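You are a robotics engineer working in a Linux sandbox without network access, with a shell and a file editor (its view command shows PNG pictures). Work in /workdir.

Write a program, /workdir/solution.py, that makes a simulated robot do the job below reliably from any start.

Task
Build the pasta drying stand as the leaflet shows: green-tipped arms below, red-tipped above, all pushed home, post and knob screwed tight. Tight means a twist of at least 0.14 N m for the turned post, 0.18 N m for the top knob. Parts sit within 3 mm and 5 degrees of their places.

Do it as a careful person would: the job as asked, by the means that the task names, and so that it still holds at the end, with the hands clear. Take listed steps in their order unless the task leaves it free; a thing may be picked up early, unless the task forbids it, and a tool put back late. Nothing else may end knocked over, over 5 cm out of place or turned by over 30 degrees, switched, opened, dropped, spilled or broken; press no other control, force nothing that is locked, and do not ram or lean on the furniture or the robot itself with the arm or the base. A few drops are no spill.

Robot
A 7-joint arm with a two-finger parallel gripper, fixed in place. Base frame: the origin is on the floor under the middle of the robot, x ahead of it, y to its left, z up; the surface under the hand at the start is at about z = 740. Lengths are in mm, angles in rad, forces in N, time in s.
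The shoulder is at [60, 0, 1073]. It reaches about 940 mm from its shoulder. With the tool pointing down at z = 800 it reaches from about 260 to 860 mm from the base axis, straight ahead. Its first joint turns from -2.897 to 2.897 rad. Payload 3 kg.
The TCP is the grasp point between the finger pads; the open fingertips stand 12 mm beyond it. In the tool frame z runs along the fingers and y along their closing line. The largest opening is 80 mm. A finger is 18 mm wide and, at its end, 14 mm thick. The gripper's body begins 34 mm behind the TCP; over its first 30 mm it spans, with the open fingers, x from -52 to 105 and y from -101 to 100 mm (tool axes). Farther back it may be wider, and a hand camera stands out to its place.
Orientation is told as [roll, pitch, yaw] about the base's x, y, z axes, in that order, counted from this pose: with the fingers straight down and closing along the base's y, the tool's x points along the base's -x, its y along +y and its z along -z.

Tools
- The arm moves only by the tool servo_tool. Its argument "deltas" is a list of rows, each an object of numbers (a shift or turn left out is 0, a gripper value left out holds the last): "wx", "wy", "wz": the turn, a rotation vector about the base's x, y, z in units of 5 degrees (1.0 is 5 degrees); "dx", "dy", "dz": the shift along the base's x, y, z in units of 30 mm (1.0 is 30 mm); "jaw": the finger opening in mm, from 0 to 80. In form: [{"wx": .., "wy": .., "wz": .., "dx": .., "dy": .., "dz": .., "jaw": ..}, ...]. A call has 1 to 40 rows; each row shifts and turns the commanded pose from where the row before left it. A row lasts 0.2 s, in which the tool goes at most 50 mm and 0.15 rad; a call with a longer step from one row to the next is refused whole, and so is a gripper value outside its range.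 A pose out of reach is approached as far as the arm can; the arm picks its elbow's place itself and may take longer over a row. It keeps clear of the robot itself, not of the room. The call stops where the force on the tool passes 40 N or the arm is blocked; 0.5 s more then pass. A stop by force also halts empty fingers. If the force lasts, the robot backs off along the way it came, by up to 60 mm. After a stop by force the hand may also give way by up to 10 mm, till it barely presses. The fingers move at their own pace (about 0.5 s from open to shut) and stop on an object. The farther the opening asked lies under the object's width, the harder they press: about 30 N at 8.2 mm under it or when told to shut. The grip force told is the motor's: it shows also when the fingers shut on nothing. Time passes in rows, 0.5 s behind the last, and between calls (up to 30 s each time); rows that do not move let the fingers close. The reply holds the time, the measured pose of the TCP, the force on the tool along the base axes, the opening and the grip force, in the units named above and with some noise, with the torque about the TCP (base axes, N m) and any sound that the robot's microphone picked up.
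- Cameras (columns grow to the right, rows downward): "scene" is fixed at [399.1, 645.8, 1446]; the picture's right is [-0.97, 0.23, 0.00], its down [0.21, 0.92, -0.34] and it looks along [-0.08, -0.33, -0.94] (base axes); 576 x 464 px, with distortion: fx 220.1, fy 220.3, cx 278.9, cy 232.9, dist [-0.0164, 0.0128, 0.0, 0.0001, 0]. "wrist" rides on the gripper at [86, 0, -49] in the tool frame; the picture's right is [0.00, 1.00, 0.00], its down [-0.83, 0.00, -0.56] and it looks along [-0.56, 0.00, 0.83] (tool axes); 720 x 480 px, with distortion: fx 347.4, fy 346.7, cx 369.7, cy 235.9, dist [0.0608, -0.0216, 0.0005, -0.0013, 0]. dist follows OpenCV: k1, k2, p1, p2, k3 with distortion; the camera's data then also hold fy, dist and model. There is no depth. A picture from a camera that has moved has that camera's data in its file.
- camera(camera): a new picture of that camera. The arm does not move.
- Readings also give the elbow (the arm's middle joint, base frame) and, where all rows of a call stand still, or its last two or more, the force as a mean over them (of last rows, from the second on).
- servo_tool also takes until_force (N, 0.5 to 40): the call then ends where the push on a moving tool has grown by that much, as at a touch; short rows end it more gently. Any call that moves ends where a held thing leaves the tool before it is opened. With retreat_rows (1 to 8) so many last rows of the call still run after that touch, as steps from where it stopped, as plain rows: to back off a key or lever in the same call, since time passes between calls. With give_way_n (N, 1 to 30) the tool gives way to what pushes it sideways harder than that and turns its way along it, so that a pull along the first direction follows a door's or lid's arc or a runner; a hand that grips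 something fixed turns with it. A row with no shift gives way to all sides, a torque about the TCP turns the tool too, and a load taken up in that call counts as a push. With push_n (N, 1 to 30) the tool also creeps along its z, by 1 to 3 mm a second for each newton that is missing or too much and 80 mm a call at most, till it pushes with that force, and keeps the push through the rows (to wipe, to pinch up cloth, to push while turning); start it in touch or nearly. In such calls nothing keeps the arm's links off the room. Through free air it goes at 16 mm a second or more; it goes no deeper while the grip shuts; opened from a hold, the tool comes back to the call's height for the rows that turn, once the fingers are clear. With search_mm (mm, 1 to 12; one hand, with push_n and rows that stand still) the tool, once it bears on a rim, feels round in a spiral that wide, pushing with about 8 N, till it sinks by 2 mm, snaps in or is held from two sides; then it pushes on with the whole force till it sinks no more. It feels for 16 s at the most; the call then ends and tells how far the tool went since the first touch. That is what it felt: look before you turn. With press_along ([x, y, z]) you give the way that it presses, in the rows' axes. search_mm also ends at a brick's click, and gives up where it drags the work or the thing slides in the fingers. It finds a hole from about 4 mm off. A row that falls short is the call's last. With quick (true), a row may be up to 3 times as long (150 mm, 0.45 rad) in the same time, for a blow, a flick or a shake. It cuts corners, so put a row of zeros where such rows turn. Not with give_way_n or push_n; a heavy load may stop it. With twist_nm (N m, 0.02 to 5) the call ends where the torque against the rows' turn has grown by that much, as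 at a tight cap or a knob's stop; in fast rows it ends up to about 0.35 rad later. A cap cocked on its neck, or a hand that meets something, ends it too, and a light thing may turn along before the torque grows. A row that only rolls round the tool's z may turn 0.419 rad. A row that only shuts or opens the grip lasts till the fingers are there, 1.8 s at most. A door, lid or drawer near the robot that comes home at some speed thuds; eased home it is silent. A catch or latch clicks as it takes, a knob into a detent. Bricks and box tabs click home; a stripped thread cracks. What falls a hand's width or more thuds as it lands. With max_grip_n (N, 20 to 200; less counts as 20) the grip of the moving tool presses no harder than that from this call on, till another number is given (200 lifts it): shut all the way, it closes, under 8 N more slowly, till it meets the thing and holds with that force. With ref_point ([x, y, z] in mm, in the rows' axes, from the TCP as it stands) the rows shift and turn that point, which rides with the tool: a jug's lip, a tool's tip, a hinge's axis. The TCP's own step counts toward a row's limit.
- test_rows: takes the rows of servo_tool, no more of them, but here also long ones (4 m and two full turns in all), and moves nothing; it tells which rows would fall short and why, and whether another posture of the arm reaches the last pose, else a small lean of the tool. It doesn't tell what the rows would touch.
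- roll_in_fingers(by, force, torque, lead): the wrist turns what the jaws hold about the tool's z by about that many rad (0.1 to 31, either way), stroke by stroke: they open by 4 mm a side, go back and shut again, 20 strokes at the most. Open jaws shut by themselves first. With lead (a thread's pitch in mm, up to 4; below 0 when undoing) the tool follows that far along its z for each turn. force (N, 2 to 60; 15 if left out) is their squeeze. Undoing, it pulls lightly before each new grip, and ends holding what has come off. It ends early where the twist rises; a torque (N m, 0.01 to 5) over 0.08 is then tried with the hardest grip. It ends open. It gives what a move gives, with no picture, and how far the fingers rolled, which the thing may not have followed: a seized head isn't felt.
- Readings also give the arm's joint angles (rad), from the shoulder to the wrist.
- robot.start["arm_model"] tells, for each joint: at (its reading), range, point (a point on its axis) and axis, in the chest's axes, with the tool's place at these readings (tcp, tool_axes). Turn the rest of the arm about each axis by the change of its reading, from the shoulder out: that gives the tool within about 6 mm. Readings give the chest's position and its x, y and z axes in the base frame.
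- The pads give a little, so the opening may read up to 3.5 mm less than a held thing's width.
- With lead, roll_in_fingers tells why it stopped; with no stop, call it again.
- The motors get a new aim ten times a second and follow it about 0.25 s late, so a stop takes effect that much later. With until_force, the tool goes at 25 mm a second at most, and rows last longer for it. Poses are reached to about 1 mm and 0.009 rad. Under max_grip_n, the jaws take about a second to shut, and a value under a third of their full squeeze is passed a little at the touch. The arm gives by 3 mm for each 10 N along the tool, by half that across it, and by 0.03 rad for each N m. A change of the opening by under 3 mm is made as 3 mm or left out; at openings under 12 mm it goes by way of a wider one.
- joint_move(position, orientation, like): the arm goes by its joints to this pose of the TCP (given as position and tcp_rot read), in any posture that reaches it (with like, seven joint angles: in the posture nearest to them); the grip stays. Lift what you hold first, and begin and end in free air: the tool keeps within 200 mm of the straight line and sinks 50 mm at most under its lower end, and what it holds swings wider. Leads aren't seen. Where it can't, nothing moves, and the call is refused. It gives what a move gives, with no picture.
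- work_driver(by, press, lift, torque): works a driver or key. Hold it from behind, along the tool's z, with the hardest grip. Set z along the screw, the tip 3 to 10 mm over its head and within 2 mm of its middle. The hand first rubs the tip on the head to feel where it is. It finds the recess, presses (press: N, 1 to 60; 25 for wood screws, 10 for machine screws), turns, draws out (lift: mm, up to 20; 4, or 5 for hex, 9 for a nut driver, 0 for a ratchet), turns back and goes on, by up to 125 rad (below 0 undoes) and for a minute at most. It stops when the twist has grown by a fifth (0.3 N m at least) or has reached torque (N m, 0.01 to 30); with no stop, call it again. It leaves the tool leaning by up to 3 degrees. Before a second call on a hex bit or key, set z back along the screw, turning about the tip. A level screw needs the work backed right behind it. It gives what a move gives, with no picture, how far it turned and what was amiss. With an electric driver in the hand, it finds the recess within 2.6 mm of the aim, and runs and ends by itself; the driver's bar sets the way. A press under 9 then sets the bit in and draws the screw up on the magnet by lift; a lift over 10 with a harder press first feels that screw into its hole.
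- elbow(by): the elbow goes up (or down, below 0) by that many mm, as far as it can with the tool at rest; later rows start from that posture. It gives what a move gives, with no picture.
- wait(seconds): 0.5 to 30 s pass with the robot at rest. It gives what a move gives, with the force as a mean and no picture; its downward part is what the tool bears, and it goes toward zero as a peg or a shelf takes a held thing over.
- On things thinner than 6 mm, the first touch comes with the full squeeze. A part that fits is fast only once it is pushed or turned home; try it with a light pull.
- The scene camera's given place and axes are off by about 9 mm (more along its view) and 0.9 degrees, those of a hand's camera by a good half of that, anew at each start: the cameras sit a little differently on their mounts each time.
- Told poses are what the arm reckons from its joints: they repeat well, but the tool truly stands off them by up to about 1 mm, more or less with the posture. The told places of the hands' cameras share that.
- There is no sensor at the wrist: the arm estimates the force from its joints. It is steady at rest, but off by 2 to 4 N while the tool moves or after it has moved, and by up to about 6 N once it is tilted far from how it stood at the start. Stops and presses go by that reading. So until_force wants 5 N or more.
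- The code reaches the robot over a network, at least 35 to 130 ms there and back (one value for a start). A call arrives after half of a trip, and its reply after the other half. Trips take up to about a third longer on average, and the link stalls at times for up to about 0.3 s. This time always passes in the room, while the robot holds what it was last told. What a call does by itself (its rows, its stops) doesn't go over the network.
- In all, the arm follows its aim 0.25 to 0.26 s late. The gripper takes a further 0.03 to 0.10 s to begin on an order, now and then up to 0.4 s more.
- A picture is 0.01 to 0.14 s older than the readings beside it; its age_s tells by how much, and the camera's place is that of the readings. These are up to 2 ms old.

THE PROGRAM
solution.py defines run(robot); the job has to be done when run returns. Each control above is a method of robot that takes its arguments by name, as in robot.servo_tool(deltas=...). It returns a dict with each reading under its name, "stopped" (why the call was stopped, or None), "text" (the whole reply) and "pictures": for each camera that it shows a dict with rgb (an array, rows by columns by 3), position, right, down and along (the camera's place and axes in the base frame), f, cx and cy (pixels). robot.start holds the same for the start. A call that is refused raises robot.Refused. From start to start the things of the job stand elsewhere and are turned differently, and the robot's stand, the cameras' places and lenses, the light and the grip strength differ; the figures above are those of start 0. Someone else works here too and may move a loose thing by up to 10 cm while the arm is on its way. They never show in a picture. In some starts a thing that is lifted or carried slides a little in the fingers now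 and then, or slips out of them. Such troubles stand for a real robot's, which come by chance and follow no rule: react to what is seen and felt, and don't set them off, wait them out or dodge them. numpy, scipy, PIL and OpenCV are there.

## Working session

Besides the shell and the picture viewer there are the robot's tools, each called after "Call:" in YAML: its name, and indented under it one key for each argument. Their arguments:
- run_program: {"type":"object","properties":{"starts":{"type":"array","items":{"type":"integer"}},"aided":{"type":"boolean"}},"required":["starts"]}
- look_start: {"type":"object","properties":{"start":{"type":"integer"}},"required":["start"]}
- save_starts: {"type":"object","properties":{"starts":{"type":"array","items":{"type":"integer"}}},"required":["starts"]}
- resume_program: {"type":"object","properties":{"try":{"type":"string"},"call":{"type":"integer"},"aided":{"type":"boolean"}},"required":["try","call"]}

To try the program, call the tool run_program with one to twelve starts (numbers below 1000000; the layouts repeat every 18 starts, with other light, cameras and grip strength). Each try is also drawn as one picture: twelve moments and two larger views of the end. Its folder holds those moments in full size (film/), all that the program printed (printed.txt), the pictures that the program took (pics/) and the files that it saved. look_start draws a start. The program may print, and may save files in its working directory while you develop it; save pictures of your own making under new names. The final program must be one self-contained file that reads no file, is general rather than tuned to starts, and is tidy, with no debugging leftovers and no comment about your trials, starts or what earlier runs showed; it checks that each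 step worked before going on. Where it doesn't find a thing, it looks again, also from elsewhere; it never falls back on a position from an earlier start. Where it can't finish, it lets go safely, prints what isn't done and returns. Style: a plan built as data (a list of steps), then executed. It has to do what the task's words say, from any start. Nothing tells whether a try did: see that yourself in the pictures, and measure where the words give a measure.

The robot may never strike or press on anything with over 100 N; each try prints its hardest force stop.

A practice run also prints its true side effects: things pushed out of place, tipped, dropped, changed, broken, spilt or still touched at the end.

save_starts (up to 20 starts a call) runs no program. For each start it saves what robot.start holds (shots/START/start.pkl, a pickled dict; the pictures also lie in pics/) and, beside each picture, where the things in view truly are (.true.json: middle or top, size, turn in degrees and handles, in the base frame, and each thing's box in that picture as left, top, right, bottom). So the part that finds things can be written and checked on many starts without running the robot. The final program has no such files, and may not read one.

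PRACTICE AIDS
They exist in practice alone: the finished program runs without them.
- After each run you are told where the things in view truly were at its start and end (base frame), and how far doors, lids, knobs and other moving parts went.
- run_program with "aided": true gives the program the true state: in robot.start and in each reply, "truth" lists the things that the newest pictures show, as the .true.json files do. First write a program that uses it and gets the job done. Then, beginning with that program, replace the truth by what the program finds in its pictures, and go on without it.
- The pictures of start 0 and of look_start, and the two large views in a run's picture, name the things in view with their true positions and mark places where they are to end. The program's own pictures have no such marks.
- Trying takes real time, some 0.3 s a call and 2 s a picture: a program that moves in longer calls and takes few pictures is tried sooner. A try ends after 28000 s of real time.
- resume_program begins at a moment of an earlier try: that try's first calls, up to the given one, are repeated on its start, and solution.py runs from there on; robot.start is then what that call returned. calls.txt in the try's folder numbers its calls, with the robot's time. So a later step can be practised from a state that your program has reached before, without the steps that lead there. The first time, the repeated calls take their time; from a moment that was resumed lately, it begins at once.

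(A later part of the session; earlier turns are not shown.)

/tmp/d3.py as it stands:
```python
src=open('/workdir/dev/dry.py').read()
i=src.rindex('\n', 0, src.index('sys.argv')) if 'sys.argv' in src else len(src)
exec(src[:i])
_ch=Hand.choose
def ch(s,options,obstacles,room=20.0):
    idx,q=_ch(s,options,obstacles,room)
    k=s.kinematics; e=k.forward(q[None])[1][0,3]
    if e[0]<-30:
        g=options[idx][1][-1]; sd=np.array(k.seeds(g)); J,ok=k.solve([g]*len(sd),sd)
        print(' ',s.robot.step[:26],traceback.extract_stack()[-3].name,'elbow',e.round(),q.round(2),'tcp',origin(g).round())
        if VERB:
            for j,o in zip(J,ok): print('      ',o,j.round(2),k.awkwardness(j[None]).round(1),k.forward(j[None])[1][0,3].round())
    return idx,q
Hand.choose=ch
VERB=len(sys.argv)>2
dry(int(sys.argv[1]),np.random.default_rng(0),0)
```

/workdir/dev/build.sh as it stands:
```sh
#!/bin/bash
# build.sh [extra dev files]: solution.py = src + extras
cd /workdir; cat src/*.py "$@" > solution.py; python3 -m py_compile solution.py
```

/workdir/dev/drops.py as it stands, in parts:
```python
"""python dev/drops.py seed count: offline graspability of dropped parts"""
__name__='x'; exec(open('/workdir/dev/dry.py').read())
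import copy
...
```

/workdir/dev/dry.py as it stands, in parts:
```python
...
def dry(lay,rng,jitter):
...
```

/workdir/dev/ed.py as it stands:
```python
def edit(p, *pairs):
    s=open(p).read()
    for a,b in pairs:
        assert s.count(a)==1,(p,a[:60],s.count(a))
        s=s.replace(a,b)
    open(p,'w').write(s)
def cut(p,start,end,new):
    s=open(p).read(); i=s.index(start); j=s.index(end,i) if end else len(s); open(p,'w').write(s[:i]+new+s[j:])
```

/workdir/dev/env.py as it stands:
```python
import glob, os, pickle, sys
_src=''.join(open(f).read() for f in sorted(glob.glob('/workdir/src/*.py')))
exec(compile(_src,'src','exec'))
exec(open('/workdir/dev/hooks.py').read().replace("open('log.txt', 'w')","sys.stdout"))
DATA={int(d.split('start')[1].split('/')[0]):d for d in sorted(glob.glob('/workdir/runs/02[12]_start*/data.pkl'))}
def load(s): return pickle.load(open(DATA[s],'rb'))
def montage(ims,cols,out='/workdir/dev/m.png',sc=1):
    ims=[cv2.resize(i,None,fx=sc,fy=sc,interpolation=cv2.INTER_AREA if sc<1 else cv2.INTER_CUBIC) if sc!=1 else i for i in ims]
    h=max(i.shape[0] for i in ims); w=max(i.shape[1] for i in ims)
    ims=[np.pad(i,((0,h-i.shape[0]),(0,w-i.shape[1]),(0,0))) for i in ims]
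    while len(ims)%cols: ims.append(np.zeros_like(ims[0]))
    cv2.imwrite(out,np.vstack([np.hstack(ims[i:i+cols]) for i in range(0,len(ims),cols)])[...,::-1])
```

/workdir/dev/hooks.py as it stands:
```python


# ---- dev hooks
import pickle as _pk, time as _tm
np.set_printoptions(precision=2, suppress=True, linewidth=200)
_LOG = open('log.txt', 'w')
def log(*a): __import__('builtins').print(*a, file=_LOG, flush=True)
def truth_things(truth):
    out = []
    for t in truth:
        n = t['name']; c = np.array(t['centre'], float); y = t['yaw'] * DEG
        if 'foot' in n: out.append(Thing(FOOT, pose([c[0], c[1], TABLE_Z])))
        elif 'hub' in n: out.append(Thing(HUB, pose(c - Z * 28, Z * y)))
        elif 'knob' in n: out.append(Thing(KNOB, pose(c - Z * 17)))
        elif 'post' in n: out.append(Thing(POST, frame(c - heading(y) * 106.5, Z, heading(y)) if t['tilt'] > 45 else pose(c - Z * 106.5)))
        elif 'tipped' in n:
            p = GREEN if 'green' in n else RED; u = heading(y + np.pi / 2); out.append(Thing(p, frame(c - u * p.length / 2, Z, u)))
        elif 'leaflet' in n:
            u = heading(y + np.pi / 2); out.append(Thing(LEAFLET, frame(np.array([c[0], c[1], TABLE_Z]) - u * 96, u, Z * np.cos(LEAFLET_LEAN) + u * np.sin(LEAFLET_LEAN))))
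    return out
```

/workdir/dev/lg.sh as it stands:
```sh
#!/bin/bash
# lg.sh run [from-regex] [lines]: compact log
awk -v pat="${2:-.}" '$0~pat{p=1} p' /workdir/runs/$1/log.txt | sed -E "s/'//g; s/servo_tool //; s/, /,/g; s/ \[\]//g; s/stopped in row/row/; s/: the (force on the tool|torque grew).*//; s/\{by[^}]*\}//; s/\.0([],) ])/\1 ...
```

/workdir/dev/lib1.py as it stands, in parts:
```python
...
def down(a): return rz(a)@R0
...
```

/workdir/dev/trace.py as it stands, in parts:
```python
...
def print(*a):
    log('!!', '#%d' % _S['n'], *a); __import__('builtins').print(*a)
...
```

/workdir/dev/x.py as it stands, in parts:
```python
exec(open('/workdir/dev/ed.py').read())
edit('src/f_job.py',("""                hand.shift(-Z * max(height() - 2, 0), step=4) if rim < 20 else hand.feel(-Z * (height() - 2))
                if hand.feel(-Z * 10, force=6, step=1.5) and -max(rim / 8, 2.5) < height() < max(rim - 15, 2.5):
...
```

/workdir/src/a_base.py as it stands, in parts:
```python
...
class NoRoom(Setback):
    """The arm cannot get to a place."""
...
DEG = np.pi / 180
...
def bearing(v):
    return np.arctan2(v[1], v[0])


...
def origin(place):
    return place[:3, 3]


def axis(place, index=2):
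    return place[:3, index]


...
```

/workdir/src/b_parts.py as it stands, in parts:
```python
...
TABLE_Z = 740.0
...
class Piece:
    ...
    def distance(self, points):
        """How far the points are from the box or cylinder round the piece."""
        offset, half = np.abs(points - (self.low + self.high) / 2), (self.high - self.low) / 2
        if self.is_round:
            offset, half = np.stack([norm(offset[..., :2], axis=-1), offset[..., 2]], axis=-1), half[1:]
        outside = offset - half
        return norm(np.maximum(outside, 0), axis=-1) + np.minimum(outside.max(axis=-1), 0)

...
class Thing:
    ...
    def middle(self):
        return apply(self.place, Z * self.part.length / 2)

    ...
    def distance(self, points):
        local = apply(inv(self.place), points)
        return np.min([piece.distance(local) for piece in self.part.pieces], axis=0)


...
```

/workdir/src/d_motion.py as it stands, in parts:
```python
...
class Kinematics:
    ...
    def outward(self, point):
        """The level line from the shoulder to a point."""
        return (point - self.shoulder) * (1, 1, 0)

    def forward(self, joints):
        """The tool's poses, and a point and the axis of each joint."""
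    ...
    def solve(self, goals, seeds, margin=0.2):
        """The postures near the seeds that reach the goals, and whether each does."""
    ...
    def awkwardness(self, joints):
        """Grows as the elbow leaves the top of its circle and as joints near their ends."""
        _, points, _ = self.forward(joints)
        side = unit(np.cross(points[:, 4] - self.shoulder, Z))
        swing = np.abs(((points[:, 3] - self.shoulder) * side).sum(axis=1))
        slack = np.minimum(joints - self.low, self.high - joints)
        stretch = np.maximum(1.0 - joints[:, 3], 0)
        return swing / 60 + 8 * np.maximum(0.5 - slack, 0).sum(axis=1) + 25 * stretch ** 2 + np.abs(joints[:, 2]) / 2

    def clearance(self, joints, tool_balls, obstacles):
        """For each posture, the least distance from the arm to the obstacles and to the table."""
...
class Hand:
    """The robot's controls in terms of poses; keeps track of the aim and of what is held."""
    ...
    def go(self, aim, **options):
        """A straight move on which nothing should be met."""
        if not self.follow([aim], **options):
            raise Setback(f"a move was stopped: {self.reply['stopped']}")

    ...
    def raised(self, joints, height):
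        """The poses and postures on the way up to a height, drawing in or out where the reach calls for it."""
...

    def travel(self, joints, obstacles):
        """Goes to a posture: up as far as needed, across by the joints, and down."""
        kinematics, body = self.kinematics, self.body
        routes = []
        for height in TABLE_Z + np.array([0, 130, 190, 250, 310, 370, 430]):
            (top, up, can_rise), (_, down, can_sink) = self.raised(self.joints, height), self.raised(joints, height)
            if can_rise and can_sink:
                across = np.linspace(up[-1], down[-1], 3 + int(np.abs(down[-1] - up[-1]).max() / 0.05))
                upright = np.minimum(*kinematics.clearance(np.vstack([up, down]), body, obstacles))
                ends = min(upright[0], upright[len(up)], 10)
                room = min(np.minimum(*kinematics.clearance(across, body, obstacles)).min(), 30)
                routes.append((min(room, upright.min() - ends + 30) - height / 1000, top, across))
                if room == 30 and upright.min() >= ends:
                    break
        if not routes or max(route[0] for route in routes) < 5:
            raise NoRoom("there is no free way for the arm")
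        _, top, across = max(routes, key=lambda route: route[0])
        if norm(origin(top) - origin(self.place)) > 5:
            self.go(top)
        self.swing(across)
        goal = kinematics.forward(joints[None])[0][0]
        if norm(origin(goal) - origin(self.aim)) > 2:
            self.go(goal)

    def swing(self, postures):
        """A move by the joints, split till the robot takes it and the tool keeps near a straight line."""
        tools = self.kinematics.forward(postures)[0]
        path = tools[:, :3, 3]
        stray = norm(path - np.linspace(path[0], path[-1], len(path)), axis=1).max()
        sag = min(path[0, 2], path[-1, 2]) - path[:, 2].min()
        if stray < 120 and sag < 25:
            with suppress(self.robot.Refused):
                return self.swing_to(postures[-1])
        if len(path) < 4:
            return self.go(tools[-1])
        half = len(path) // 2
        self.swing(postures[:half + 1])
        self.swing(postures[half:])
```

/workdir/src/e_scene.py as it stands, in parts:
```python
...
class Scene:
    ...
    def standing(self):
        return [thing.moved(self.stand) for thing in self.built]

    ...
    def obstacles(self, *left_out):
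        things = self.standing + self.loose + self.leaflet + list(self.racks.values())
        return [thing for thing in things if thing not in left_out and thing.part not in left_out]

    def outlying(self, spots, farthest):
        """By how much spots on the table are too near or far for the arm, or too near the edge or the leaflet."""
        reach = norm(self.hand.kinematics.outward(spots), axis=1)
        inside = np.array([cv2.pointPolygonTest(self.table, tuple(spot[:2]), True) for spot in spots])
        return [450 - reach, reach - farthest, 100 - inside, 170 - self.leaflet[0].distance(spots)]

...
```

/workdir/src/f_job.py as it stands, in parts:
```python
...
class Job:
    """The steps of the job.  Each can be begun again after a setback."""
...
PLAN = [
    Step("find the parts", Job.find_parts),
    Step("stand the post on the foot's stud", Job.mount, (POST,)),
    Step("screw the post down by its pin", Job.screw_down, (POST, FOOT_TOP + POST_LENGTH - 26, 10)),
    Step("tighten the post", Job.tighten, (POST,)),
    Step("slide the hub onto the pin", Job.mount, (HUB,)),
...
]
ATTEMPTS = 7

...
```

```bash
cd /workdir && sed -i "2s/.*/i=src.index(\"if __name__\")/" /tmp/d3.py && timeout 100 python3 /tmp/d3.py 17 v 2>&1 | head -50; timeout 100 python3 /tmp/d3.py 14 2>&1 | head
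```

```text
  push green-tipped arm 2 ho insert elbow [-235.   66. 1197.] [ 0.04 -1.25  1.27  2.81  1.05  1.31 -0.37] tcp [220. 314. 921.]
       True [ 1.29 -0.19 -0.04  2.71 -0.52  0.92  0.87] [1.4] [  69.   18. 1399.]
       True [ 2.4  -0.45 -1.16  2.66 -0.88  1.16  1.14] [4.] [ 190.  -16. 1373.]
       True [ 0.05 -0.62  1.31  2.73  0.26  0.84  0.27] [5.2] [-109.   71. 1343.]
  push green-tipped arm 4 ho gauge elbow [ -76.   84. 1358.] [-0.06 -0.56  1.18  2.26  0.56  1.18  1.62] tcp [ 211.  459. 1070.]
       True [ 0.38 -0.28  0.82  2.28  0.24  1.07  1.87] [3.8] [   6.   43. 1392.]
       True [-0.24  1.21  1.93  2.19 -1.07  1.64 -3.45] [7.7] [ 356.    7. 1212.]
       True [ 2.64  1.45 -2.    2.17  1.22  1.85  1.19] [9.4] [-175.  216. 1144.]
       False [ 2.66 -0.96 -1.16  2.35 -0.92  1.36 -3.45] [9.4] [ 308.  -43. 1281.]
       True [-0.06 -0.56  1.18  2.26  0.56  1.18  1.62] [3.5] [ -76.   84. 1358.]
       True [-0.24  1.21  1.93  2.19 -1.07  1.64 -3.45] [7.7] [ 356.    7. 1211.]
  push red-tipped arm 1 home insert elbow [ -40.   12. 1384.] [ 0.52 -0.43  0.82  2.67  0.43  0.82  1.01] tcp [198. 381. 945.]
       True [ 1.27 -0.07 -0.01  2.46 -0.1   1.05  1.34] [0.] [  79.   58. 1394.]
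       True [ 2.59 -0.27 -1.33  2.45 -0.38  1.11  1.56] [3.8] [ 158.   34. 1383.]
       True [-0.04 -0.25  1.29  2.46  0.16  1.06  1.13] [1.8] [   7.   82. 1385.]
  check that all the arms ar gauge elbow [ -76.   84. 1358.] [-0.06 -0.56  1.18  2.26  0.56  1.18  1.62] tcp [ 211.  459. 1070.]
       True [ 0.38 -0.28  0.82  2.28  0.24  1.07  1.87] [3.8] [   6.   43. 1392.]
       True [-0.24  1.21  1.93  2.19 -1.07  1.64 -3.45] [7.7] [ 356.    7. 1212.]
       True [ 2.64  1.45 -2.    2.17  1.22  1.85  1.19] [9.4] [-175.  216. 1144.]
       False [ 2.66 -0.96 -1.16  2.35 -0.92  1.36 -3.45] [9.4] [ 308.  -43. 1281.]
       True [-0.06 -0.56  1.18  2.26  0.56  1.18  1.62] [3.5] [ -76.   84. 1358.]
       True [-0.24  1.21  1.93  2.19 -1.07  1.64 -3.45] [7.7] [ 356.    7. 1211.]
17 12s moved 0 
  push red-tipped arm 1 home gauge elbow [ -33.   74. 1377.] [ 0.03 -0.38  1.21  2.2   0.4   1.12  1.87] tcp [ 177.  492. 1070.]
  push red-tipped arm 2 home insert elbow [-161.    1. 1314.] [ 0.32 -0.85  1.02  2.79  0.82  1.06 -0.08] tcp [184. 350. 945.]
  check that all the arms ar gauge elbow [ -33.   74. 1377.] [ 0.03 -0.38  1.21  2.2   0.4   1.12  1.87] tcp [ 177.  492. 1070.]
14 12s moved 82 
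```

```bash
cd /workdir && cat > /tmp/e2.py <<'EOF'
exec(open('dev/ed.py').read())
edit('src/d_motion.py',
 ('''        """Grows as the elbow leaves the top of its circle and as joints near their ends."""
''','''        """Grows as the elbow swings aside or back to the robot's mast, and as joints near their ends."""
'''),
 ('''        slack = np.minimum(joints - self.low, self.high - joints)
        stretch = np.maximum(1.0 - joints[:, 3], 0)
        return swing / 60 + 8 * np.maximum(0.5 - slack, 0).sum(axis=1) + 25 * stretch ** 2 + np.abs(joints[:, 2]) / 2
''','''        behind = np.maximum(self.shoulder[0] - 70 - points[:, 3, 0], 0)
        cramp = np.maximum(0.5 - np.minimum(joints - self.low, self.high - joints), 0).sum(axis=1)
        stretch = np.maximum(1.0 - joints[:, 3], 0)
        return swing / 60 + behind / 10 + 8 * cramp + 25 * stretch ** 2 + np.abs(joints[:, 2]) / 2
'''))
edit('src/e_scene.py', ("        return [450 - reach,", "        return [475 - reach,"))
edit('src/f_job.py', ("ATTEMPTS = 7", "ATTEMPTS = 9"))
EOF
python3 /tmp/e2.py; dev/build.sh dev/hooks.py dev/trace.py; (for l in 0 1 2 3 4 5 6 7 8; do timeout 100 python3 /tmp/d3.py $l; done > /tmp/o1 2>&1 &  for l in 9 10 11 12 13 14 15 16 17; do timeout 100 python3 /tmp/d3.py $l; done > /tmp/o2 2>&1; wait); cat /tmp/o1 /tmp/o2 | cut -c1-170
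```

```text
0 12s moved 22 
1 12s moved 30 
2 12s moved 177 
3 12s moved 0 
4 12s moved 22 
5 12s moved 0 
6 12s moved 64 
7 17s moved 64 push red-tipped arm 2 home: the hand cannot get at a red-tipped arm (add_arms>insert>fetch>pick)
8 12s moved 0 
9 11s moved 0 
10 12s moved 41 
11 12s moved 0 
12 12s moved 120 
13 12s moved 82 
14 12s moved 100 
15 12s moved 108 
16 12s moved 72 
17 12s moved 36 
```

```bash
cd /workdir && cat > /tmp/d4.py <<'EOF'
src=open('/workdir/dev/dry.py').read()
exec(src[:src.index("if __name__")])
_mr=Job.make_room
def mr(s,stuck=None):
    a=origin(s.scene.stand).copy(); _mr(s,stuck); b=origin(s.scene.stand)
    print('room',a.round(),b.round(),'reach',norm(s.hand.kinematics.outward(b)).round(),[(t.part.name[0],int(norm((t.middle-b)[:2]))) for t in s.scene.loose],'leaflet',s.scene.leaflet[0].distance(b).round())
Job.make_room=mr
for st in PLAN:
    if st.action is _mr: st.action=mr
_hv=Job.hover
def hv(s,things,kind):
    try: r=_hv(s,things,kind)
    except NoRoom:
        print('  fail',[(t.middle.round(),len(kind(t,s.scene.obstacles(t)))) for t in things],[(t.part.name[0],round(bearing(axis(t.place))/DEG)) for t in s.scene.standing[4:]]); raise
    if r[1].cost>1: print('  hover',r[0].part.name,r[0].middle.round(),'cost',round(r[1].cost))
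    return r
Job.hover=hv
for l in sys.argv[1:]: dry(int(l),np.random.default_rng(0),0)
EOF
timeout 200 python3 /tmp/d4.py 7 12 2>&1 | cut -c1-260
```

```text
room [214. 412. 740.] [174. 462. 740.] reach 476.0 [('g', 406), ('g', 287), ('g', 326), ('g', 366), ('r', 294), ('r', 412), ('r', 333), ('r', 372)] leaflet 320.0
  hover green-tipped arm [-19. 820. 764.] cost 11
  fail [(array([477., 322., 764.]), 62), (array([506., 293., 764.]), 64), (array([535., 263., 764.]), 62)] [('g', -80), ('g', 10), ('g', -170), ('g', 100), ('r', 145)]
  hover red-tipped arm [617. 182. 746.] cost 16
7 18s moved 64 push red-tipped arm 2 home: the hand cannot get at a red-tipped arm (add_arms>insert>fetch>pick>hv)
room [275. 314. 740.] [265. 434. 740.] reach 480.0 [('g', 296), ('g', 255), ('g', 376), ('g', 336), ('r', 336), ('r', 377), ('r', 418), ('r', 295)] leaflet 315.0
12 13s moved 120 
```

```bash
cd /workdir && cat > /tmp/d5.py <<'EOF'
src=open('/workdir/dev/dry.py').read()
exec(src[:src.index("if __name__")])
_tv=Hand.travel; N=[0]
def tv(s,joints,obstacles):
    try: return _tv(s,joints,obstacles)
    except NoRoom:
        N[0]+=1
        if N[0]<2:
            k=s.kinematics; print('from',s.joints.round(2),origin(s.place).round(),'to',joints.round(2))
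            for h in TABLE_Z+np.array([250,310,370,430]):
                (top,up,a),(_,dn,b)=s.raised(s.joints,h),s.raised(joints,h)
                ac=np.linspace(up[-1],dn[-1],12)
                print(h,a,b,k.forward(ac)[0][:,2,3].round(),np.minimum(*k.clearance(ac,s.body,obstacles)).round(), np.minimum(*k.clearance(np.vstack([up,dn]),s.body,obstacles)).min().round())
        raise
Hand.travel=tv
for l in sys.argv[1:]: dry(int(l),np.random.default_rng(0),0)
EOF
timeout 200 python3 /tmp/d5.py 7 2>&1 | cut -c1-260
```

```text
from [ 0.1   1.05  1.82  2.06 -1.    1.53 -3.45] [  84.  526. 1070.] to [ 0.66  0.35 -0.    2.25  0.    0.54 -3.26]
990.0 True True [1070. 1008.  955.  912.  881.  862.  855.  861.  878.  907.  945.  990.] [100.  49.  18. -15. -37. -29. -31. -17. -13.  17.  72. 100.] 67.0
1050.0 True True [1070. 1010.  959.  920.  894.  881.  881.  894.  919.  954.  999. 1050.] [100.  52.  19.  -7. -26. -39. -40. -13.   5.  54. 100. 100.] 67.0
1110.0 True True [1110. 1049.  999.  961.  936.  925.  928.  944.  972. 1011. 1058. 1110.] [100.  90.  47.  12. -16. -33. -21.  23.  54.  94. 100. 100.] 67.0
1170.0 True True [1170. 1110. 1061. 1023.  998.  988.  991. 1007. 1036. 1074. 1120. 1170.] [100. 100.  85.  53.  14. -10.  24.  62.  97. 100. 100. 100.] 67.0
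7 18s moved 64 push red-tipped arm 2 home: the hand cannot get at a red-tipped arm (add_arms>insert>fetch>pick)
```

```bash
cd /workdir && cat > /tmp/e3.py <<'EOF'
exec(open('dev/ed.py').read())
cut('src/d_motion.py','    def travel(self, joints, obstacles):','    def swing(self, postures):','''    def legs(self, start, end, count):
        """So many runs of postures that lead from one to another, with the sag taken out where they meet."""
        marks = np.linspace(start, end, count + 1)
        tools = self.kinematics.forward(marks)[0]
        tools[:, 2, 3] = np.maximum(tools[:, 2, 3], np.linspace(tools[0, 2, 3], tools[-1, 2, 3], count + 1))
        marks = self.kinematics.solve(tools, marks, margin=0.03)[0]
        return [np.linspace(a, b, 3 + int(np.abs(b - a).max() / 0.05)) for a, b in zip(marks, marks[1:])]

    def travel(self, joints, obstacles):
        """Goes to a posture: up as far as needed, across by the joints, and down."""
        kinematics, body, routes = self.kinematics, self.body, []

        def room(postures):
            return np.minimum(*kinematics.clearance(np.vstack(postures), body, obstacles))

        for count, height in itertools.product((1, 3), TABLE_Z + np.array([0, 130, 190, 250, 310, 370, 430])):
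            (top, up, can_rise), (_, down, can_sink) = self.raised(self.joints, height), self.raised(joints, height)
            if can_rise and can_sink:
                legs, upright = self.legs(up[-1], down[-1], count), room([up, down])
                least = min(room(legs).min(), 30, upright.min() + 30 - min(upright[0], upright[len(up)], 10))
                routes.append((least - height / 1000 - count / 5, top, legs))
                if least >= 30:
                    break
        if not routes or max(route[0] for route in routes) < 5:
            raise NoRoom("there is no free way for the arm")
        _, top, legs = max(routes, key=lambda route: route[0])
        if norm(origin(top) - origin(self.place)) > 5:
            self.go(top)
        for leg in legs:
            self.swing(leg)
        goal = kinematics.forward(joints[None])[0][0]
        if norm(origin(goal) - origin(self.aim)) > 2:
            self.go(goal)

''')
EOF
cat dev/ed.py; python3 /tmp/e3.py; dev/build.sh dev/hooks.py dev/trace.py; grep -n "def swing\b\|def swing(" src/d_motion.py; (timeout 280 python3 dev/dry.py 0 0 1 2 3 4 5 6 7 8 > /tmp/o1 2>&1 &  timeout 280 python3 dev/dry.py 0 9 10 11 12 13 14 15 16 17 > /tmp/o2 2>&1; wait); cat /tmp/o1 /tmp/o2 | cut -c1-170
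```

```text
def edit(p, *pairs):
    s=open(p).read()
    for a,b in pairs:
        assert s.count(a)==1,(p,a[:60],s.count(a))
        s=s.replace(a,b)
    open(p,'w').write(s)
def cut(p,start,end,new):
    s=open(p).read(); i=s.index(start); j=s.index(end,i) if end else len(s); open(p,'w').write(s[:i]+new+s[j:])
301:    def swing(self, postures):
0 14s moved 22 
1 12s moved 30 
2 12s moved 177 
3 12s moved 0 
4 12s moved 22 
5 12s moved 0 
6 12s moved 64 
7 13s moved 64 
8 12s moved 0 
9 13s moved 0 
10 13s moved 41 
11 12s moved 0 
12 13s moved 120 
13 12s moved 82 
14 12s moved 100 
15 12s moved 108 
16 12s moved 72 
17 13s moved 36 
```

```bash
cd /workdir && cat > /tmp/e4.py <<'EOF'
exec(open('dev/ed.py').read())
edit('src/d_motion.py',('''                least = min(room(legs).min(), 30, upright.min() + 30 - min(upright[0], upright[len(up)], 10))
''','''                squeeze = max(min(upright[0], upright[len(up)], 10) - upright.min(), 0)     # beyond that at the ends
                least = min(room(legs).min(), 30 - squeeze)
'''))
EOF
python3 /tmp/e4.py; dev/build.sh dev/hooks.py dev/trace.py; (timeout 560 python3 dev/dry.py 1 > /tmp/o1 2>&1 &  timeout 560 python3 dev/dry.py 2 > /tmp/o2 2>&1; wait); cat /tmp/o1 /tmp/o2 | grep -v "moved [0-9]* $" | cut -c1-220; cat /tmp/o1 /tmp/o2 | wc -l
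```

```text
36
```

Call:
run_program:
  starts: [112,114,115,116,117,118,120,122]
  aided: true

```text
start 112: the program ran to its end; ended at 1190 s after 564 calls; force stops 0; side effects: none; picture: runs/040_start112/film.png
truly, at the start (base frame, mm): marble foot middle [241.0, 442.0, 758.0], turned -18.0 degrees; arm hub middle [458.0, 430.0, 768.0], turned -33.0 degrees; long green-tipped arm middle [15.0, 783.0, 764.0], turned -45.0 degrees; long green-tipped arm middle [45.0, 754.0, 764.0], turned -45.0 degrees; long green-tipped arm middle [75.0, 724.0, 764.0], turned -45.0 degrees; long green-tipped arm middle [105.0, 694.0, 764.0], turned -45.0 degrees; short red-tipped arm middle [482.0, 317.0, 764.0], turned -45.0 degrees; short red-tipped arm middle [512.0, 287.0, 764.0], turned -45.0 degrees; short red-tipped arm middle [542.0, 257.0, 764.0], turned -45.0 degrees; short red-tipped arm middle [571.0, 228.0, 764.0], turned -45.0 degrees; turned post middle [173.0, 665.0, 758.0], turned -129.0 degrees; top knob middle [628.0, 351.0, 757.0], turned 162.0 degrees
truly, at the end (base frame, mm): marble foot middle [221.0, 457.0, 758.0], turned -23.0 degrees; arm hub middle [221.0, 457.0, 935.0], turned 4.0 degrees; long green-tipped arm middle [214.0, 549.0, 921.0], turned 5.0 degrees; long green-tipped arm middle [129.0, 449.0, 920.0], turned 95.0 degrees; long green-tipped arm middle [314.0, 463.0, 921.0], turned -86.0 degrees; long green-tipped arm middle [227.0, 365.0, 920.0], turned -176.0 degrees; short red-tipped arm middle [167.0, 505.0, 943.0], turned 48.0 degrees; short red-tipped arm middle [174.0, 402.0, 943.0], turned 140.0 degrees; short red-tipped arm middle [269.0, 512.0, 943.0], turned -41.0 degrees; short red-tipped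 arm middle [276.0, 410.0, 943.0], turned -131.0 degrees; turned post middle [221.0, 457.0, 869.0], turned -5.0 degrees; top knob middle [221.0, 457.0, 980.0], turned 145.0 degrees
The stand is built.

start 114: the program ran to its end; ended at 1195 s after 574 calls; force stops 0; side effects: none; picture: runs/040_start114/film.png
truly, at the start (base frame, mm): marble foot middle [283.0, 510.0, 758.0], turned -45.0 degrees; arm hub middle [357.0, 683.0, 768.0], turned -9.0 degrees; long green-tipped arm middle [-20.0, 819.0, 764.0], turned -45.0 degrees; long green-tipped arm middle [10.0, 789.0, 764.0], turned -45.0 degrees; long green-tipped arm middle [40.0, 759.0, 764.0], turned -45.0 degrees; long green-tipped arm middle [69.0, 730.0, 764.0], turned -45.0 degrees; short red-tipped arm middle [447.0, 352.0, 764.0], turned -45.0 degrees; short red-tipped arm middle [477.0, 322.0, 764.0], turned -45.0 degrees; short red-tipped arm middle [506.0, 293.0, 764.0], turned -45.0 degrees; short red-tipped arm middle [536.0, 263.0, 764.0], turned -45.0 degrees; turned post middle [132.0, 630.0, 758.0], turned -86.0 degrees; top knob middle [208.0, 739.0, 757.0], turned -95.0 degrees
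truly, at the end (base frame, mm): marble foot middle [232.0, 552.0, 758.0], turned -46.0 degrees; arm hub middle [232.0, 552.0, 935.0], turned 5.0 degrees; long green-tipped arm middle [224.0, 644.0, 919.0], turned 5.0 degrees; long green-tipped arm middle [140.0, 543.0, 918.0], turned 95.0 degrees; long green-tipped arm middle [324.0, 559.0, 920.0], turned -85.0 degrees; long green-tipped arm middle [240.0, 459.0, 920.0], turned -175.0 degrees; short red-tipped arm middle [178.0, 600.0, 943.0], turned 48.0 degrees; short red-tipped arm middle [279.0, 608.0, 943.0], turned -40.0 degrees; short red-tipped arm middle [187.0, 494.0, 943.0], turned 142.0 degrees; short red-tipped arm middle [289.0, 506.0, 943.0], turned -128.0 degrees; turned post middle [232.0, 552.0, 869.0], turned 144.0 degrees; top knob middle [232.0, 552.0, 980.0], turned -116.0 degrees
Setback in 'slide the hub onto the pin': the hub is not where it was
The stand is built.

start 115: the program ran to its end; ended at 1176 s after 563 calls; force stops 0; side effects: none; picture: runs/040_start115/film.png
truly, at the start (base frame, mm): marble foot middle [213.0, 412.0, 758.0], turned -61.0 degrees; arm hub middle [329.0, 552.0, 768.0], turned 21.0 degrees; long green-tipped arm middle [-20.0, 819.0, 764.0], turned -45.0 degrees; long green-tipped arm middle [10.0, 789.0, 764.0], turned -45.0 degrees; long green-tipped arm middle [39.0, 759.0, 764.0], turned -45.0 degrees; long green-tipped arm middle [69.0, 730.0, 764.0], turned -45.0 degrees; short red-tipped arm middle [447.0, 352.0, 764.0], turned -45.0 degrees; short red-tipped arm middle [477.0, 323.0, 764.0], turned -45.0 degrees; short red-tipped arm middle [506.0, 293.0, 764.0], turned -45.0 degrees; short red-tipped arm middle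 [536.0, 263.0, 764.0], turned -45.0 degrees; turned post middle [182.0, 712.0, 758.0], turned 67.0 degrees; top knob middle [283.0, 620.0, 757.0], turned 157.0 degrees
truly, at the end (base frame, mm): marble foot middle [182.0, 471.0, 758.0], turned -65.0 degrees; arm hub middle [182.0, 471.0, 935.0], turned 10.0 degrees; long green-tipped arm middle [166.0, 562.0, 920.0], turned 10.0 degrees; long green-tipped arm middle [91.0, 455.0, 920.0], turned 100.0 degrees; long green-tipped arm middle [273.0, 487.0, 920.0], turned -80.0 degrees; long green-tipped arm middle [199.0, 380.0, 920.0], turned -169.0 degrees; short red-tipped arm middle [121.0, 513.0, 943.0], turned 55.0 degrees; short red-tipped arm middle [142.0, 411.0, 943.0], turned 146.0 degrees; short red-tipped arm middle [222.0, 532.0, 943.0], turned -33.0 degrees; short red-tipped arm middle [243.0, 431.0, 943.0], turned -123.0 degrees; turned post middle [182.0, 471.0, 869.0], turned 96.0 degrees; top knob middle [182.0, 471.0, 980.0], turned 149.0 degrees
The stand is built.

start 116: the program ran to its end; ended at 1209 s after 580 calls; force stops 0; side effects: none; picture: runs/040_start116/film.png
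truly, at the start (base frame, mm): marble foot middle [450.0, 328.0, 758.0], turned 142.0 degrees; arm hub middle [591.0, 153.0, 768.0], turned -8.0 degrees; long green-tipped arm middle [565.0, 643.0, 764.0], turned -90.0 degrees; long green-tipped arm middle [565.0, 601.0, 764.0], turned -90.0 degrees; long green-tipped arm middle [565.0, 559.0, 764.0], turned -90.0 degrees; long green-tipped arm middle [565.0, 517.0, 764.0], turned -90.0 degrees; short red-tipped arm middle [565.0, -17.0, 764.0], turned -90.0 degrees; short red-tipped arm middle [565.0, -59.0, 764.0], turned -90.0 degrees; short red-tipped arm middle [565.0, -101.0, 764.0], turned -90.0 degrees; short red-tipped arm middle [565.0, -143.0, 764.0], turned -90.0 degrees; turned post middle [653.0, 463.0, 758.0], turned 179.0 degrees; top knob middle [666.0, 80.0, 757.0], turned -18.0 degrees
truly, at the end (base frame, mm): marble foot middle [451.0, 327.0, 758.0], turned 142.0 degrees; arm hub middle [451.0, 327.0, 935.0], turned -20.0 degrees; long green-tipped arm middle [483.0, 414.0, 921.0], turned -21.0 degrees; long green-tipped arm middle [537.0, 295.0, 921.0], turned -111.0 degrees; long green-tipped arm middle [364.0, 360.0, 920.0], turned 69.0 degrees; long green-tipped arm middle [419.0, 240.0, 921.0], turned 160.0 degrees; short red-tipped arm middle [420.0, 393.0, 943.0], turned 25.0 degrees; short red-tipped arm middle [517.0, 357.0, 943.0], turned -66.0 degrees; short red-tipped arm middle [385.0, 297.0, 943.0], turned 114.0 degrees; short red-tipped arm middle [481.0, 261.0, 943.0], turned -156.0 degrees; turned post middle [451.0, 327.0, 869.0], turned -21.0 degrees; top knob middle [451.0, 327.0, 980.0], turned -4.0 degrees
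Setback in 'slide the hub onto the pin': the fingers closed to 0 mm on a thing 58 mm wide
The stand is built.

start 117: the program ran to its end; ended at 1098 s after 542 calls; force stops 0; side effects: none; picture: runs/040_start117/film.png
truly, at the start (base frame, mm): marble foot middle [325.0, 458.0, 758.0], turned 136.0 degrees; arm hub middle [578.0, 557.0, 768.0], turned -74.0 degrees; long green-tipped arm middle [157.0, 784.0, 764.0], turned -45.0 degrees; long green-tipped arm middle [187.0, 754.0, 764.0], turned -45.0 degrees; long green-tipped arm middle [216.0, 724.0, 764.0], turned -45.0 degrees; long green-tipped arm middle [246.0, 694.0, 764.0], turned -45.0 degrees; short red-tipped arm middle [624.0, 317.0, 764.0], turned -45.0 degrees; short red-tipped arm middle [653.0, 287.0, 764.0], turned -45.0 degrees; short red-tipped arm middle [683.0, 258.0, 764.0], turned -45.0 degrees; short red-tipped arm middle [713.0, 228.0, 764.0], turned -45.0 degrees; turned post middle [437.0, 635.0, 758.0], turned -10.0 degrees; top knob middle [514.0, 312.0, 757.0], turned -138.0 degrees
truly, at the end (base frame, mm): marble foot middle [323.0, 461.0, 758.0], turned 129.0 degrees; arm hub middle [323.0, 461.0, 935.0], turned -48.0 degrees; long green-tipped arm middle [261.0, 530.0, 921.0], turned 42.0 degrees; long green-tipped arm middle [392.0, 523.0, 921.0], turned -48.0 degrees; long green-tipped arm middle [255.0, 399.0, 921.0], turned 132.0 degrees; long green-tipped arm middle [385.0, 392.0, 920.0], turned -138.0 degrees; short red-tipped arm middle [251.0, 465.0, 943.0], turned 87.0 degrees; short red-tipped arm middle [327.0, 534.0, 943.0], turned -3.0 degrees; short red-tipped arm middle [319.0, 389.0, 943.0], turned 177.0 degrees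; short red-tipped arm middle [396.0, 457.0, 943.0], turned -93.0 degrees; turned post middle [323.0, 461.0, 869.0], turned 113.0 degrees; top knob middle [323.0, 461.0, 980.0], turned -133.0 degrees
The stand is built.

start 118: the program ran to its end; ended at 1185 s after 573 calls; force stops 0; side effects: none; picture: runs/040_start118/film.png
truly, at the start (base frame, mm): marble foot middle [327.0, 364.0, 758.0], turned -35.0 degrees; arm hub middle [382.0, 542.0, 768.0], turned -57.0 degrees; long green-tipped arm middle [121.0, 748.0, 764.0], turned -45.0 degrees; long green-tipped arm middle [151.0, 718.0, 764.0], turned -45.0 degrees; long green-tipped arm middle [181.0, 689.0, 764.0], turned -45.0 degrees; long green-tipped arm middle [211.0, 659.0, 764.0], turned -45.0 degrees; short red-tipped arm middle [588.0, 282.0, 764.0], turned -45.0 degrees; short red-tipped arm middle [618.0, 252.0, 764.0], turned -45.0 degrees; short red-tipped arm middle [648.0, 222.0, 764.0], turned -45.0 degrees; short red-tipped arm middle [677.0, 192.0, 764.0], turned -45.0 degrees; turned post middle [313.0, 588.0, 758.0], turned -132.0 degrees; top knob middle [549.0, 355.0, 757.0], turned 43.0 degrees
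truly, at the end (base frame, mm): marble foot middle [324.0, 402.0, 758.0], turned -43.0 degrees; arm hub middle [324.0, 402.0, 935.0], turned -53.0 degrees; long green-tipped arm middle [269.0, 476.0, 921.0], turned 37.0 degrees; long green-tipped arm middle [399.0, 457.0, 921.0], turned -53.0 degrees; long green-tipped arm middle [250.0, 347.0, 920.0], turned 126.0 degrees; long green-tipped arm middle [379.0, 327.0, 920.0], turned -144.0 degrees; short red-tipped arm middle [252.0, 414.0, 943.0], turned 80.0 degrees; short red-tipped arm middle [334.0, 474.0, 943.0], turned -8.0 degrees; short red-tipped arm middle [315.0, 330.0, 943.0], turned 173.0 degrees; short red-tipped arm middle [397.0, 392.0, 943.0], turned -98.0 degrees; turned post middle [324.0, 402.0, 869.0], turned 105.0 degrees; top knob middle [324.0, 402.0, 980.0], turned 26.0 degrees
The stand is built.

start 120: the program ran to its end; ended at 1163 s after 563 calls; force stops 0; side effects: none; picture: runs/040_start120/film.png
truly, at the start (base frame, mm): marble foot middle [275.0, 316.0, 758.0], turned 118.0 degrees; arm hub middle [535.0, 495.0, 768.0], turned 31.0 degrees; long green-tipped arm middle [51.0, 748.0, 764.0], turned -45.0 degrees; long green-tipped arm middle [80.0, 718.0, 764.0], turned -45.0 degrees; long green-tipped arm middle [110.0, 689.0, 764.0], turned -45.0 degrees; long green-tipped arm middle [140.0, 659.0, 764.0], turned -45.0 degrees; short red-tipped arm middle [518.0, 282.0, 764.0], turned -45.0 degrees; short red-tipped arm middle [547.0, 252.0, 764.0], turned -45.0 degrees; short red-tipped arm middle [577.0, 222.0, 764.0], turned -45.0 degrees; short red-tipped arm middle [607.0, 192.0, 764.0], turned -45.0 degrees; turned post middle [95.0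, 452.0, 758.0], turned 147.0 degrees; top knob middle [467.0, 361.0, 757.0], turned 38.0 degrees
truly, at the end (base frame, mm): marble foot middle [265.0, 437.0, 758.0], turned 116.0 degrees; arm hub middle [265.0, 437.0, 935.0], turned 39.0 degrees; long green-tipped arm middle [206.0, 508.0, 921.0], turned 39.0 degrees; long green-tipped arm middle [336.0, 495.0, 921.0], turned -51.0 degrees; long green-tipped arm middle [193.0, 378.0, 920.0], turned 129.0 degrees; long green-tipped arm middle [324.0, 364.0, 920.0], turned -140.0 degrees; short red-tipped arm middle [192.0, 443.0, 943.0], turned 85.0 degrees; short red-tipped arm middle [271.0, 509.0, 943.0], turned -5.0 degrees; short red-tipped arm middle [257.0, 364.0, 943.0], turned 174.0 degrees; short red-tipped arm middle [337.0, 430.0, 943.0], turned -96.0 degrees; turned post middle [265.0, 437.0, 869.0], turned -12.0 degrees; top knob middle [265.0, 437.0, 980.0], turned 31.0 degrees
The stand is built.

start 122: the program ran to its end; ended at 1341 s after 703 calls; force stops 0; side effects: none; picture: runs/040_start122/film.png
truly, at the start (base frame, mm): marble foot middle [270.0, 331.0, 758.0], turned -144.0 degrees; arm hub middle [513.0, 407.0, 768.0], turned 26.0 degrees; long green-tipped arm middle [51.0, 748.0, 764.0], turned -45.0 degrees; long green-tipped arm middle [81.0, 718.0, 764.0], turned -45.0 degrees; long green-tipped arm middle [110.0, 689.0, 764.0], turned -45.0 degrees; long green-tipped arm middle [140.0, 659.0, 764.0], turned -45.0 degrees; short red-tipped arm middle [518.0, 281.0, 764.0], turned -45.0 degrees; short red-tipped arm middle [547.0, 252.0, 764.0], turned -45.0 degrees; short red-tipped arm middle [577.0, 222.0, 764.0], turned -45.0 degrees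; short red-tipped arm middle [607.0, 192.0, 764.0], turned -45.0 degrees; turned post middle [436.0, 530.0, 758.0], turned -1.0 degrees; top knob middle [282.0, 601.0, 757.0], turned -110.0 degrees
truly, at the end (base frame, mm): marble foot middle [261.0, 430.0, 758.0], turned -151.0 degrees; arm hub middle [261.0, 430.0, 935.0], turned 38.0 degrees; long green-tipped arm middle [188.0, 373.0, 921.0], turned 128.0 degrees; long green-tipped arm middle [318.0, 356.0, 920.0], turned -143.0 degrees; long green-tipped arm middle [204.0, 503.0, 921.0], turned 38.0 degrees; long green-tipped arm middle [334.0, 487.0, 921.0], turned 128.0 degrees; short red-tipped arm middle [189.0, 439.0, 943.0], turned 83.0 degrees; short red-tipped arm middle [269.0, 502.0, 943.0], turned -7.0 degrees; short red-tipped arm middle [253.0, 358.0, 943.0], turned 173.0 degrees; short red-tipped arm middle [333.0, 421.0, 943.0], turned -97.0 degrees; turned post middle [261.0, 430.0, 869.0], turned 63.0 degrees; top knob middle [261.0, 430.0, 980.0], turned -137.0 degrees
Setback in 'push green-tipped arm 1 home': the green-tipped arm slipped out of the fingers
Setback in 'push green-tipped arm 1 home': the fingers met something
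Setback in 'push green-tipped arm 1 home': the fingers met something
Setback in 'push green-tipped arm 1 home': the fingers met something
Setback in 'push green-tipped arm 3 home': the hand cannot get at a green-tipped arm
The stand is built.
```

```bash
cd /workdir; cp -r src bak/src_040; W=190 dev/lg.sh 040_start122 'push green-tipped arm 1' 90 | grep -v "sweep\|inspect\|stand [13]\|survey\|hold\|foot #" | cut -c1-190 | head -42; grep -c REFUSED runs/040*/log.txt | tr '\n' ' '
```

```text
== push green 1 home #247 t 618.1
 hover #249 green [-86,0,0] lean [0,0,-1] open 26 cost 0
 locate #250 green {wo:0.98,gr:1.0} moved [-0.4,1.4,0] err [-0.2,-0,0] yaw 0 tilt 90.0/90
 #259 {} p [141.3,659,1050.6] F [0.5,0.8,-1.9] T [-0.34,0.16,-0.15] gap 0 row 6:the held thing left th [heard:thud]
!! #259 Setback in push green 1 home:the green-tipped arm slipped out of the fingers
 examine #278 green {wo:0.56,gr:0.73} [129.3,691.7,767.3] err [0.3,-0.3,-1.7] yaw 0.2 tilt 90.0/90
 hover #279 green [-86,-0,0] lean [-0,-0,-1] open 26 cost 1
 locate #280 green {wo:0.58,gr:0.79} moved [-0.6,-0.2,0] err [-0.3,-0.5,-1.7] yaw 0.2 tilt 90.0/90
 #282 {until_force:12} p [129,692.7,782.1] F [0.2,0.2,1] T [-0.21,0.08,-0.33] gap 25.6 row 14
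!! #284 Setback in push green 1 home:the fingers met something
 examine #306 green {wo:0.28,gr:0.72} [110.6,689.3,762.8] err [0.6,-0.7,-1.2] yaw 0.2 tilt 89.8/90
 hover #307 green [-86,0,0] lean [0,0,-1] open 26 cost 1
 locate #308 green {wo:0.58,gr:0.69} moved [-0.7,-0,0] err [-0.1,-0.8,-1.2] yaw 0.2 tilt 89.8/90
 #310 {until_force:12} p [110,689.7,787.2] F [-0.8,0.1,0.2] T [-0.15,-0.06,-0.13] gap 25.6 row 11
!! #312 Setback in push green 1 home:the fingers met something
 examine #334 green {wo:0.56,gr:0.78} [129,691.5,768] err [-0,-0.5,-1] yaw -0.1 tilt 90.2/90
 hover #335 green [-86,0,0] lean [-0,-0,-1] open 26 cost 0
 locate #336 green {wo:0.58,gr:0.79} moved [-0.1,0.4,0] err [-0.1,-0.1,-1] yaw 0 tilt 90.2/90
 #338 {until_force:12} p [129.4,694.2,781.6] F [-1.2,1.4,2.5] T [-0.16,-0.05,-0.16] gap 25.8 row 14
!! #340 Setback in push green 1 home:the fingers met something
 examine #360 green {wo:0.96,gr:0.85} [110.8,686.9,764] err [0.8,-0.1,0] yaw -0.3 tilt 90.0/90
 hover #361 green [-86,0,0] lean [0,0,-1] open 26 cost 0
 locate #362 green {wo:0.98,gr:1.0} moved [-0.3,0.9,0] err [-0.2,0.3,0] yaw -0.1 tilt 90.0/90
 arm_gap 11.7
 gauge #394 {wo:0.97,gr:1.0} gap -0.7 err [0.2,-0.4,-0] yaw -0.1 tilt 90.7/91 true gap -0.2 z 920 foot -152 post-foot -146 knob-post 168 hub 38.0
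== push green 2 home #394 t 853.2
 hover #395 green [-86,0,0] lean [0,0,-1] open 26 cost 0
 locate #396 green {wo:0.98,gr:0.99} moved [-0.5,1.3,0] err [-0,0.1,0] yaw -0 tilt 90.0/90
 arm_gap 10.5
 gauge #427 {wo:0.96,gr:1.0} gap -0.8 err [-0.1,-0.3,0.8] yaw 0.3 tilt 89.5/90 true gap -0.2 z 921 foot -152 post-foot -146 knob-post 168 hub 38.0
== push green 3 home #427 t 906.2
 x hover #427 {wo:0.96,gr:1.0}
 hover #428 green [159.1,0,-13.7] lean [-0.21,0.38,-0.9] open 26 cost 42
 locate #429 green {wo:0.91,gr:0.92} moved [1,-0.8,0] err [0,2.8,-5] yaw 0.1 tilt 90.0/90
 #443 {until_force:8} p [-87.3,726.6,753.3] F [-0.5,0.6,0.4] T [-0.23,0.07,-0.17] gap 10.7 row 10
 laid #445 [-88.7,652.3,749.9]
!! #445 Setback in push green 3 home:the hand cannot get at a green-tipped arm
 hover #462 green [-86,0,7] lean [0,0,-1] open 26 cost 15
 locate #463 green {wo:0.99,gr:1.0} moved [-0.9,1.8,0] err [-0.3,-0.3,0] yaw -0.1 tilt 90.0/90
 arm_gap 10.4
 gauge #493 {wo:0.98,gr:1.0} gap -1.6 err [0,-1,-1.7] yaw -0.1 tilt 90.5/90 true gap -0.4 z 922 foot -152 post-foot -146 knob-post 168 hub 38.0
== push green 4 home #493 t 1003.5
runs/040_start112/log.txt:0 runs/040_start114/log.txt:0 runs/040_start115/log.txt:0 runs/040_start116/log.txt:0 runs/040_start117/log.txt:0 runs/040_start118/log.txt:0 runs/040_start120/log.txt:0 runs/040_start122/log.txt:0 
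```

```bash
cd /workdir && W=400 dev/lg.sh 040_start122 'push green-tipped arm 1' 90 | grep "survey" | sed 's/ red-.*//' | cut -c1-200; cat dev/vw.py | head -50; cat dev/off.py
```

```text
 survey:foot [0.6,0.2,0]; gree [-1,-1.2,0] yaw -0.6; gree [-0.5,-1.9,0] yaw -0.3; gree [0.3,-0.3,-1.7] yaw 0.2;
 survey:foot [0.7,0,0]; gree [-0.2,-1.9,0] yaw -0.2; gree [-0.8,-1.5,0] yaw -0.1; gree [0.6,0.3,-1.2] yaw -0.8;
 survey:foot [0.8,0.1,0]; gree [-0.8,-1.4,0] yaw -0.4; gree [-0.1,-1.9,0] yaw -0.1; gree [-0,-0.5,-1] yaw -0.1;
 survey:foot [0.8,0.2,0]; gree [0.4,-1.2,0] yaw 0.1; gree [0.1,-0.6,0] yaw 0.1; gree [2,0.5,-5] yaw -2.4; gree [0.8,-0.1,0] yaw -0.3;
 survey:foot [0.7,-0.2,0]; gree [-1,-1.2,0] yaw -1.5; gree [0.5,-2,0] yaw 0.1;
exec(open('/workdir/dev/env.py').read())
PARTS={p.name:p for p in (FOOT,POST,HUB,KNOB,GREEN,RED,LEAFLET,RACK)}
class views:
    def __init__(s,run): s.D={d['n']:d for d in pickle.load(open(glob.glob(f'/workdir/runs/{run}/views.pkl')[0],'rb'))}; s.log=open(glob.glob(f'/workdir/runs/{run}/log.txt')[0]).read()
    def __iter__(s): return iter(s.D)
    def tagged(s,tag): return sorted({int(n) for n in re.findall(r'(?:%s) #(\d+)'%tag,s.log)}&set(s.D))
    def __getitem__(s,n):
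        d=s.D[n]
        eyes=Eyes.__new__(Eyes); eyes.balance=d.get('balance',np.ones(3,np.float32)); eyes.mount=d['mount']; pic=dict(d['pic'],rgb=cv2.imdecode(d['pic']['rgb'],1))
        held=d['held'] and Thing(PARTS[d['held'][0]],d['held'][1])
        v=View(pic,eyes,d['tool'],[Thing(fingers(d['gap']),d['tool'])]+([held.moved(d['tool'])] if held else []))
        v.d=d; v.held=held; v.standing=[Thing(PARTS[n],d['stand']@p) for n,p in d['built']]; return v
def scene_of(v):
    sc=Scene.__new__(Scene); sc.eyes=v.eyes; sc.built=[Thing(PARTS[a],p) for a,p in v.d['built']]; sc.stand=v.d['stand'].copy(); return sc
def draw(view,things,im=None,col=(255,255,0),sc=1):
    im=cv2.resize(view.rgb.astype(np.uint8),None,fx=sc,fy=sc,interpolation=cv2.INTER_CUBIC) if im is None else im
    bodies=[(t,p) for t in things+[h for h in view.hand_things if h.part not in [t.part for t in things]] for p in t.part.pieces]
    for t in things:
        for p in t.part.pieces:
            P,n=view.outline(t,p,bodies)
            if len(P):
                for u in view.project(P): cv2.circle(im,tuple(int(round((x+.5)*sc-.5)) for x in u),0,col)
    return im
exec(open('/workdir/dev/vw.py').read())
import types
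def offline(run,step,start):
    robot=types.SimpleNamespace(start=dict(pickle.load(open(f'/workdir/shots/{start%18}/start.pkl','rb')),stopped=None),Refused=KeyError)
    job=Job(robot); d=pickle.load(open(f'/workdir/runs/{run}/states.pkl','rb'))[step][1]
    s=job.scene; L=lambda ts:[Thing(PARTS[n],p) for n,p in ts]
    s.stand,s.table=d['stand'],d['table']; s.built,s.loose,s.leaflet,s.racks=L(d['built']),L(d['loose']),L(d['leaflet']),{PARTS[n]:Thing(RACK,p) for n,p in d['racks']}
    return job
```

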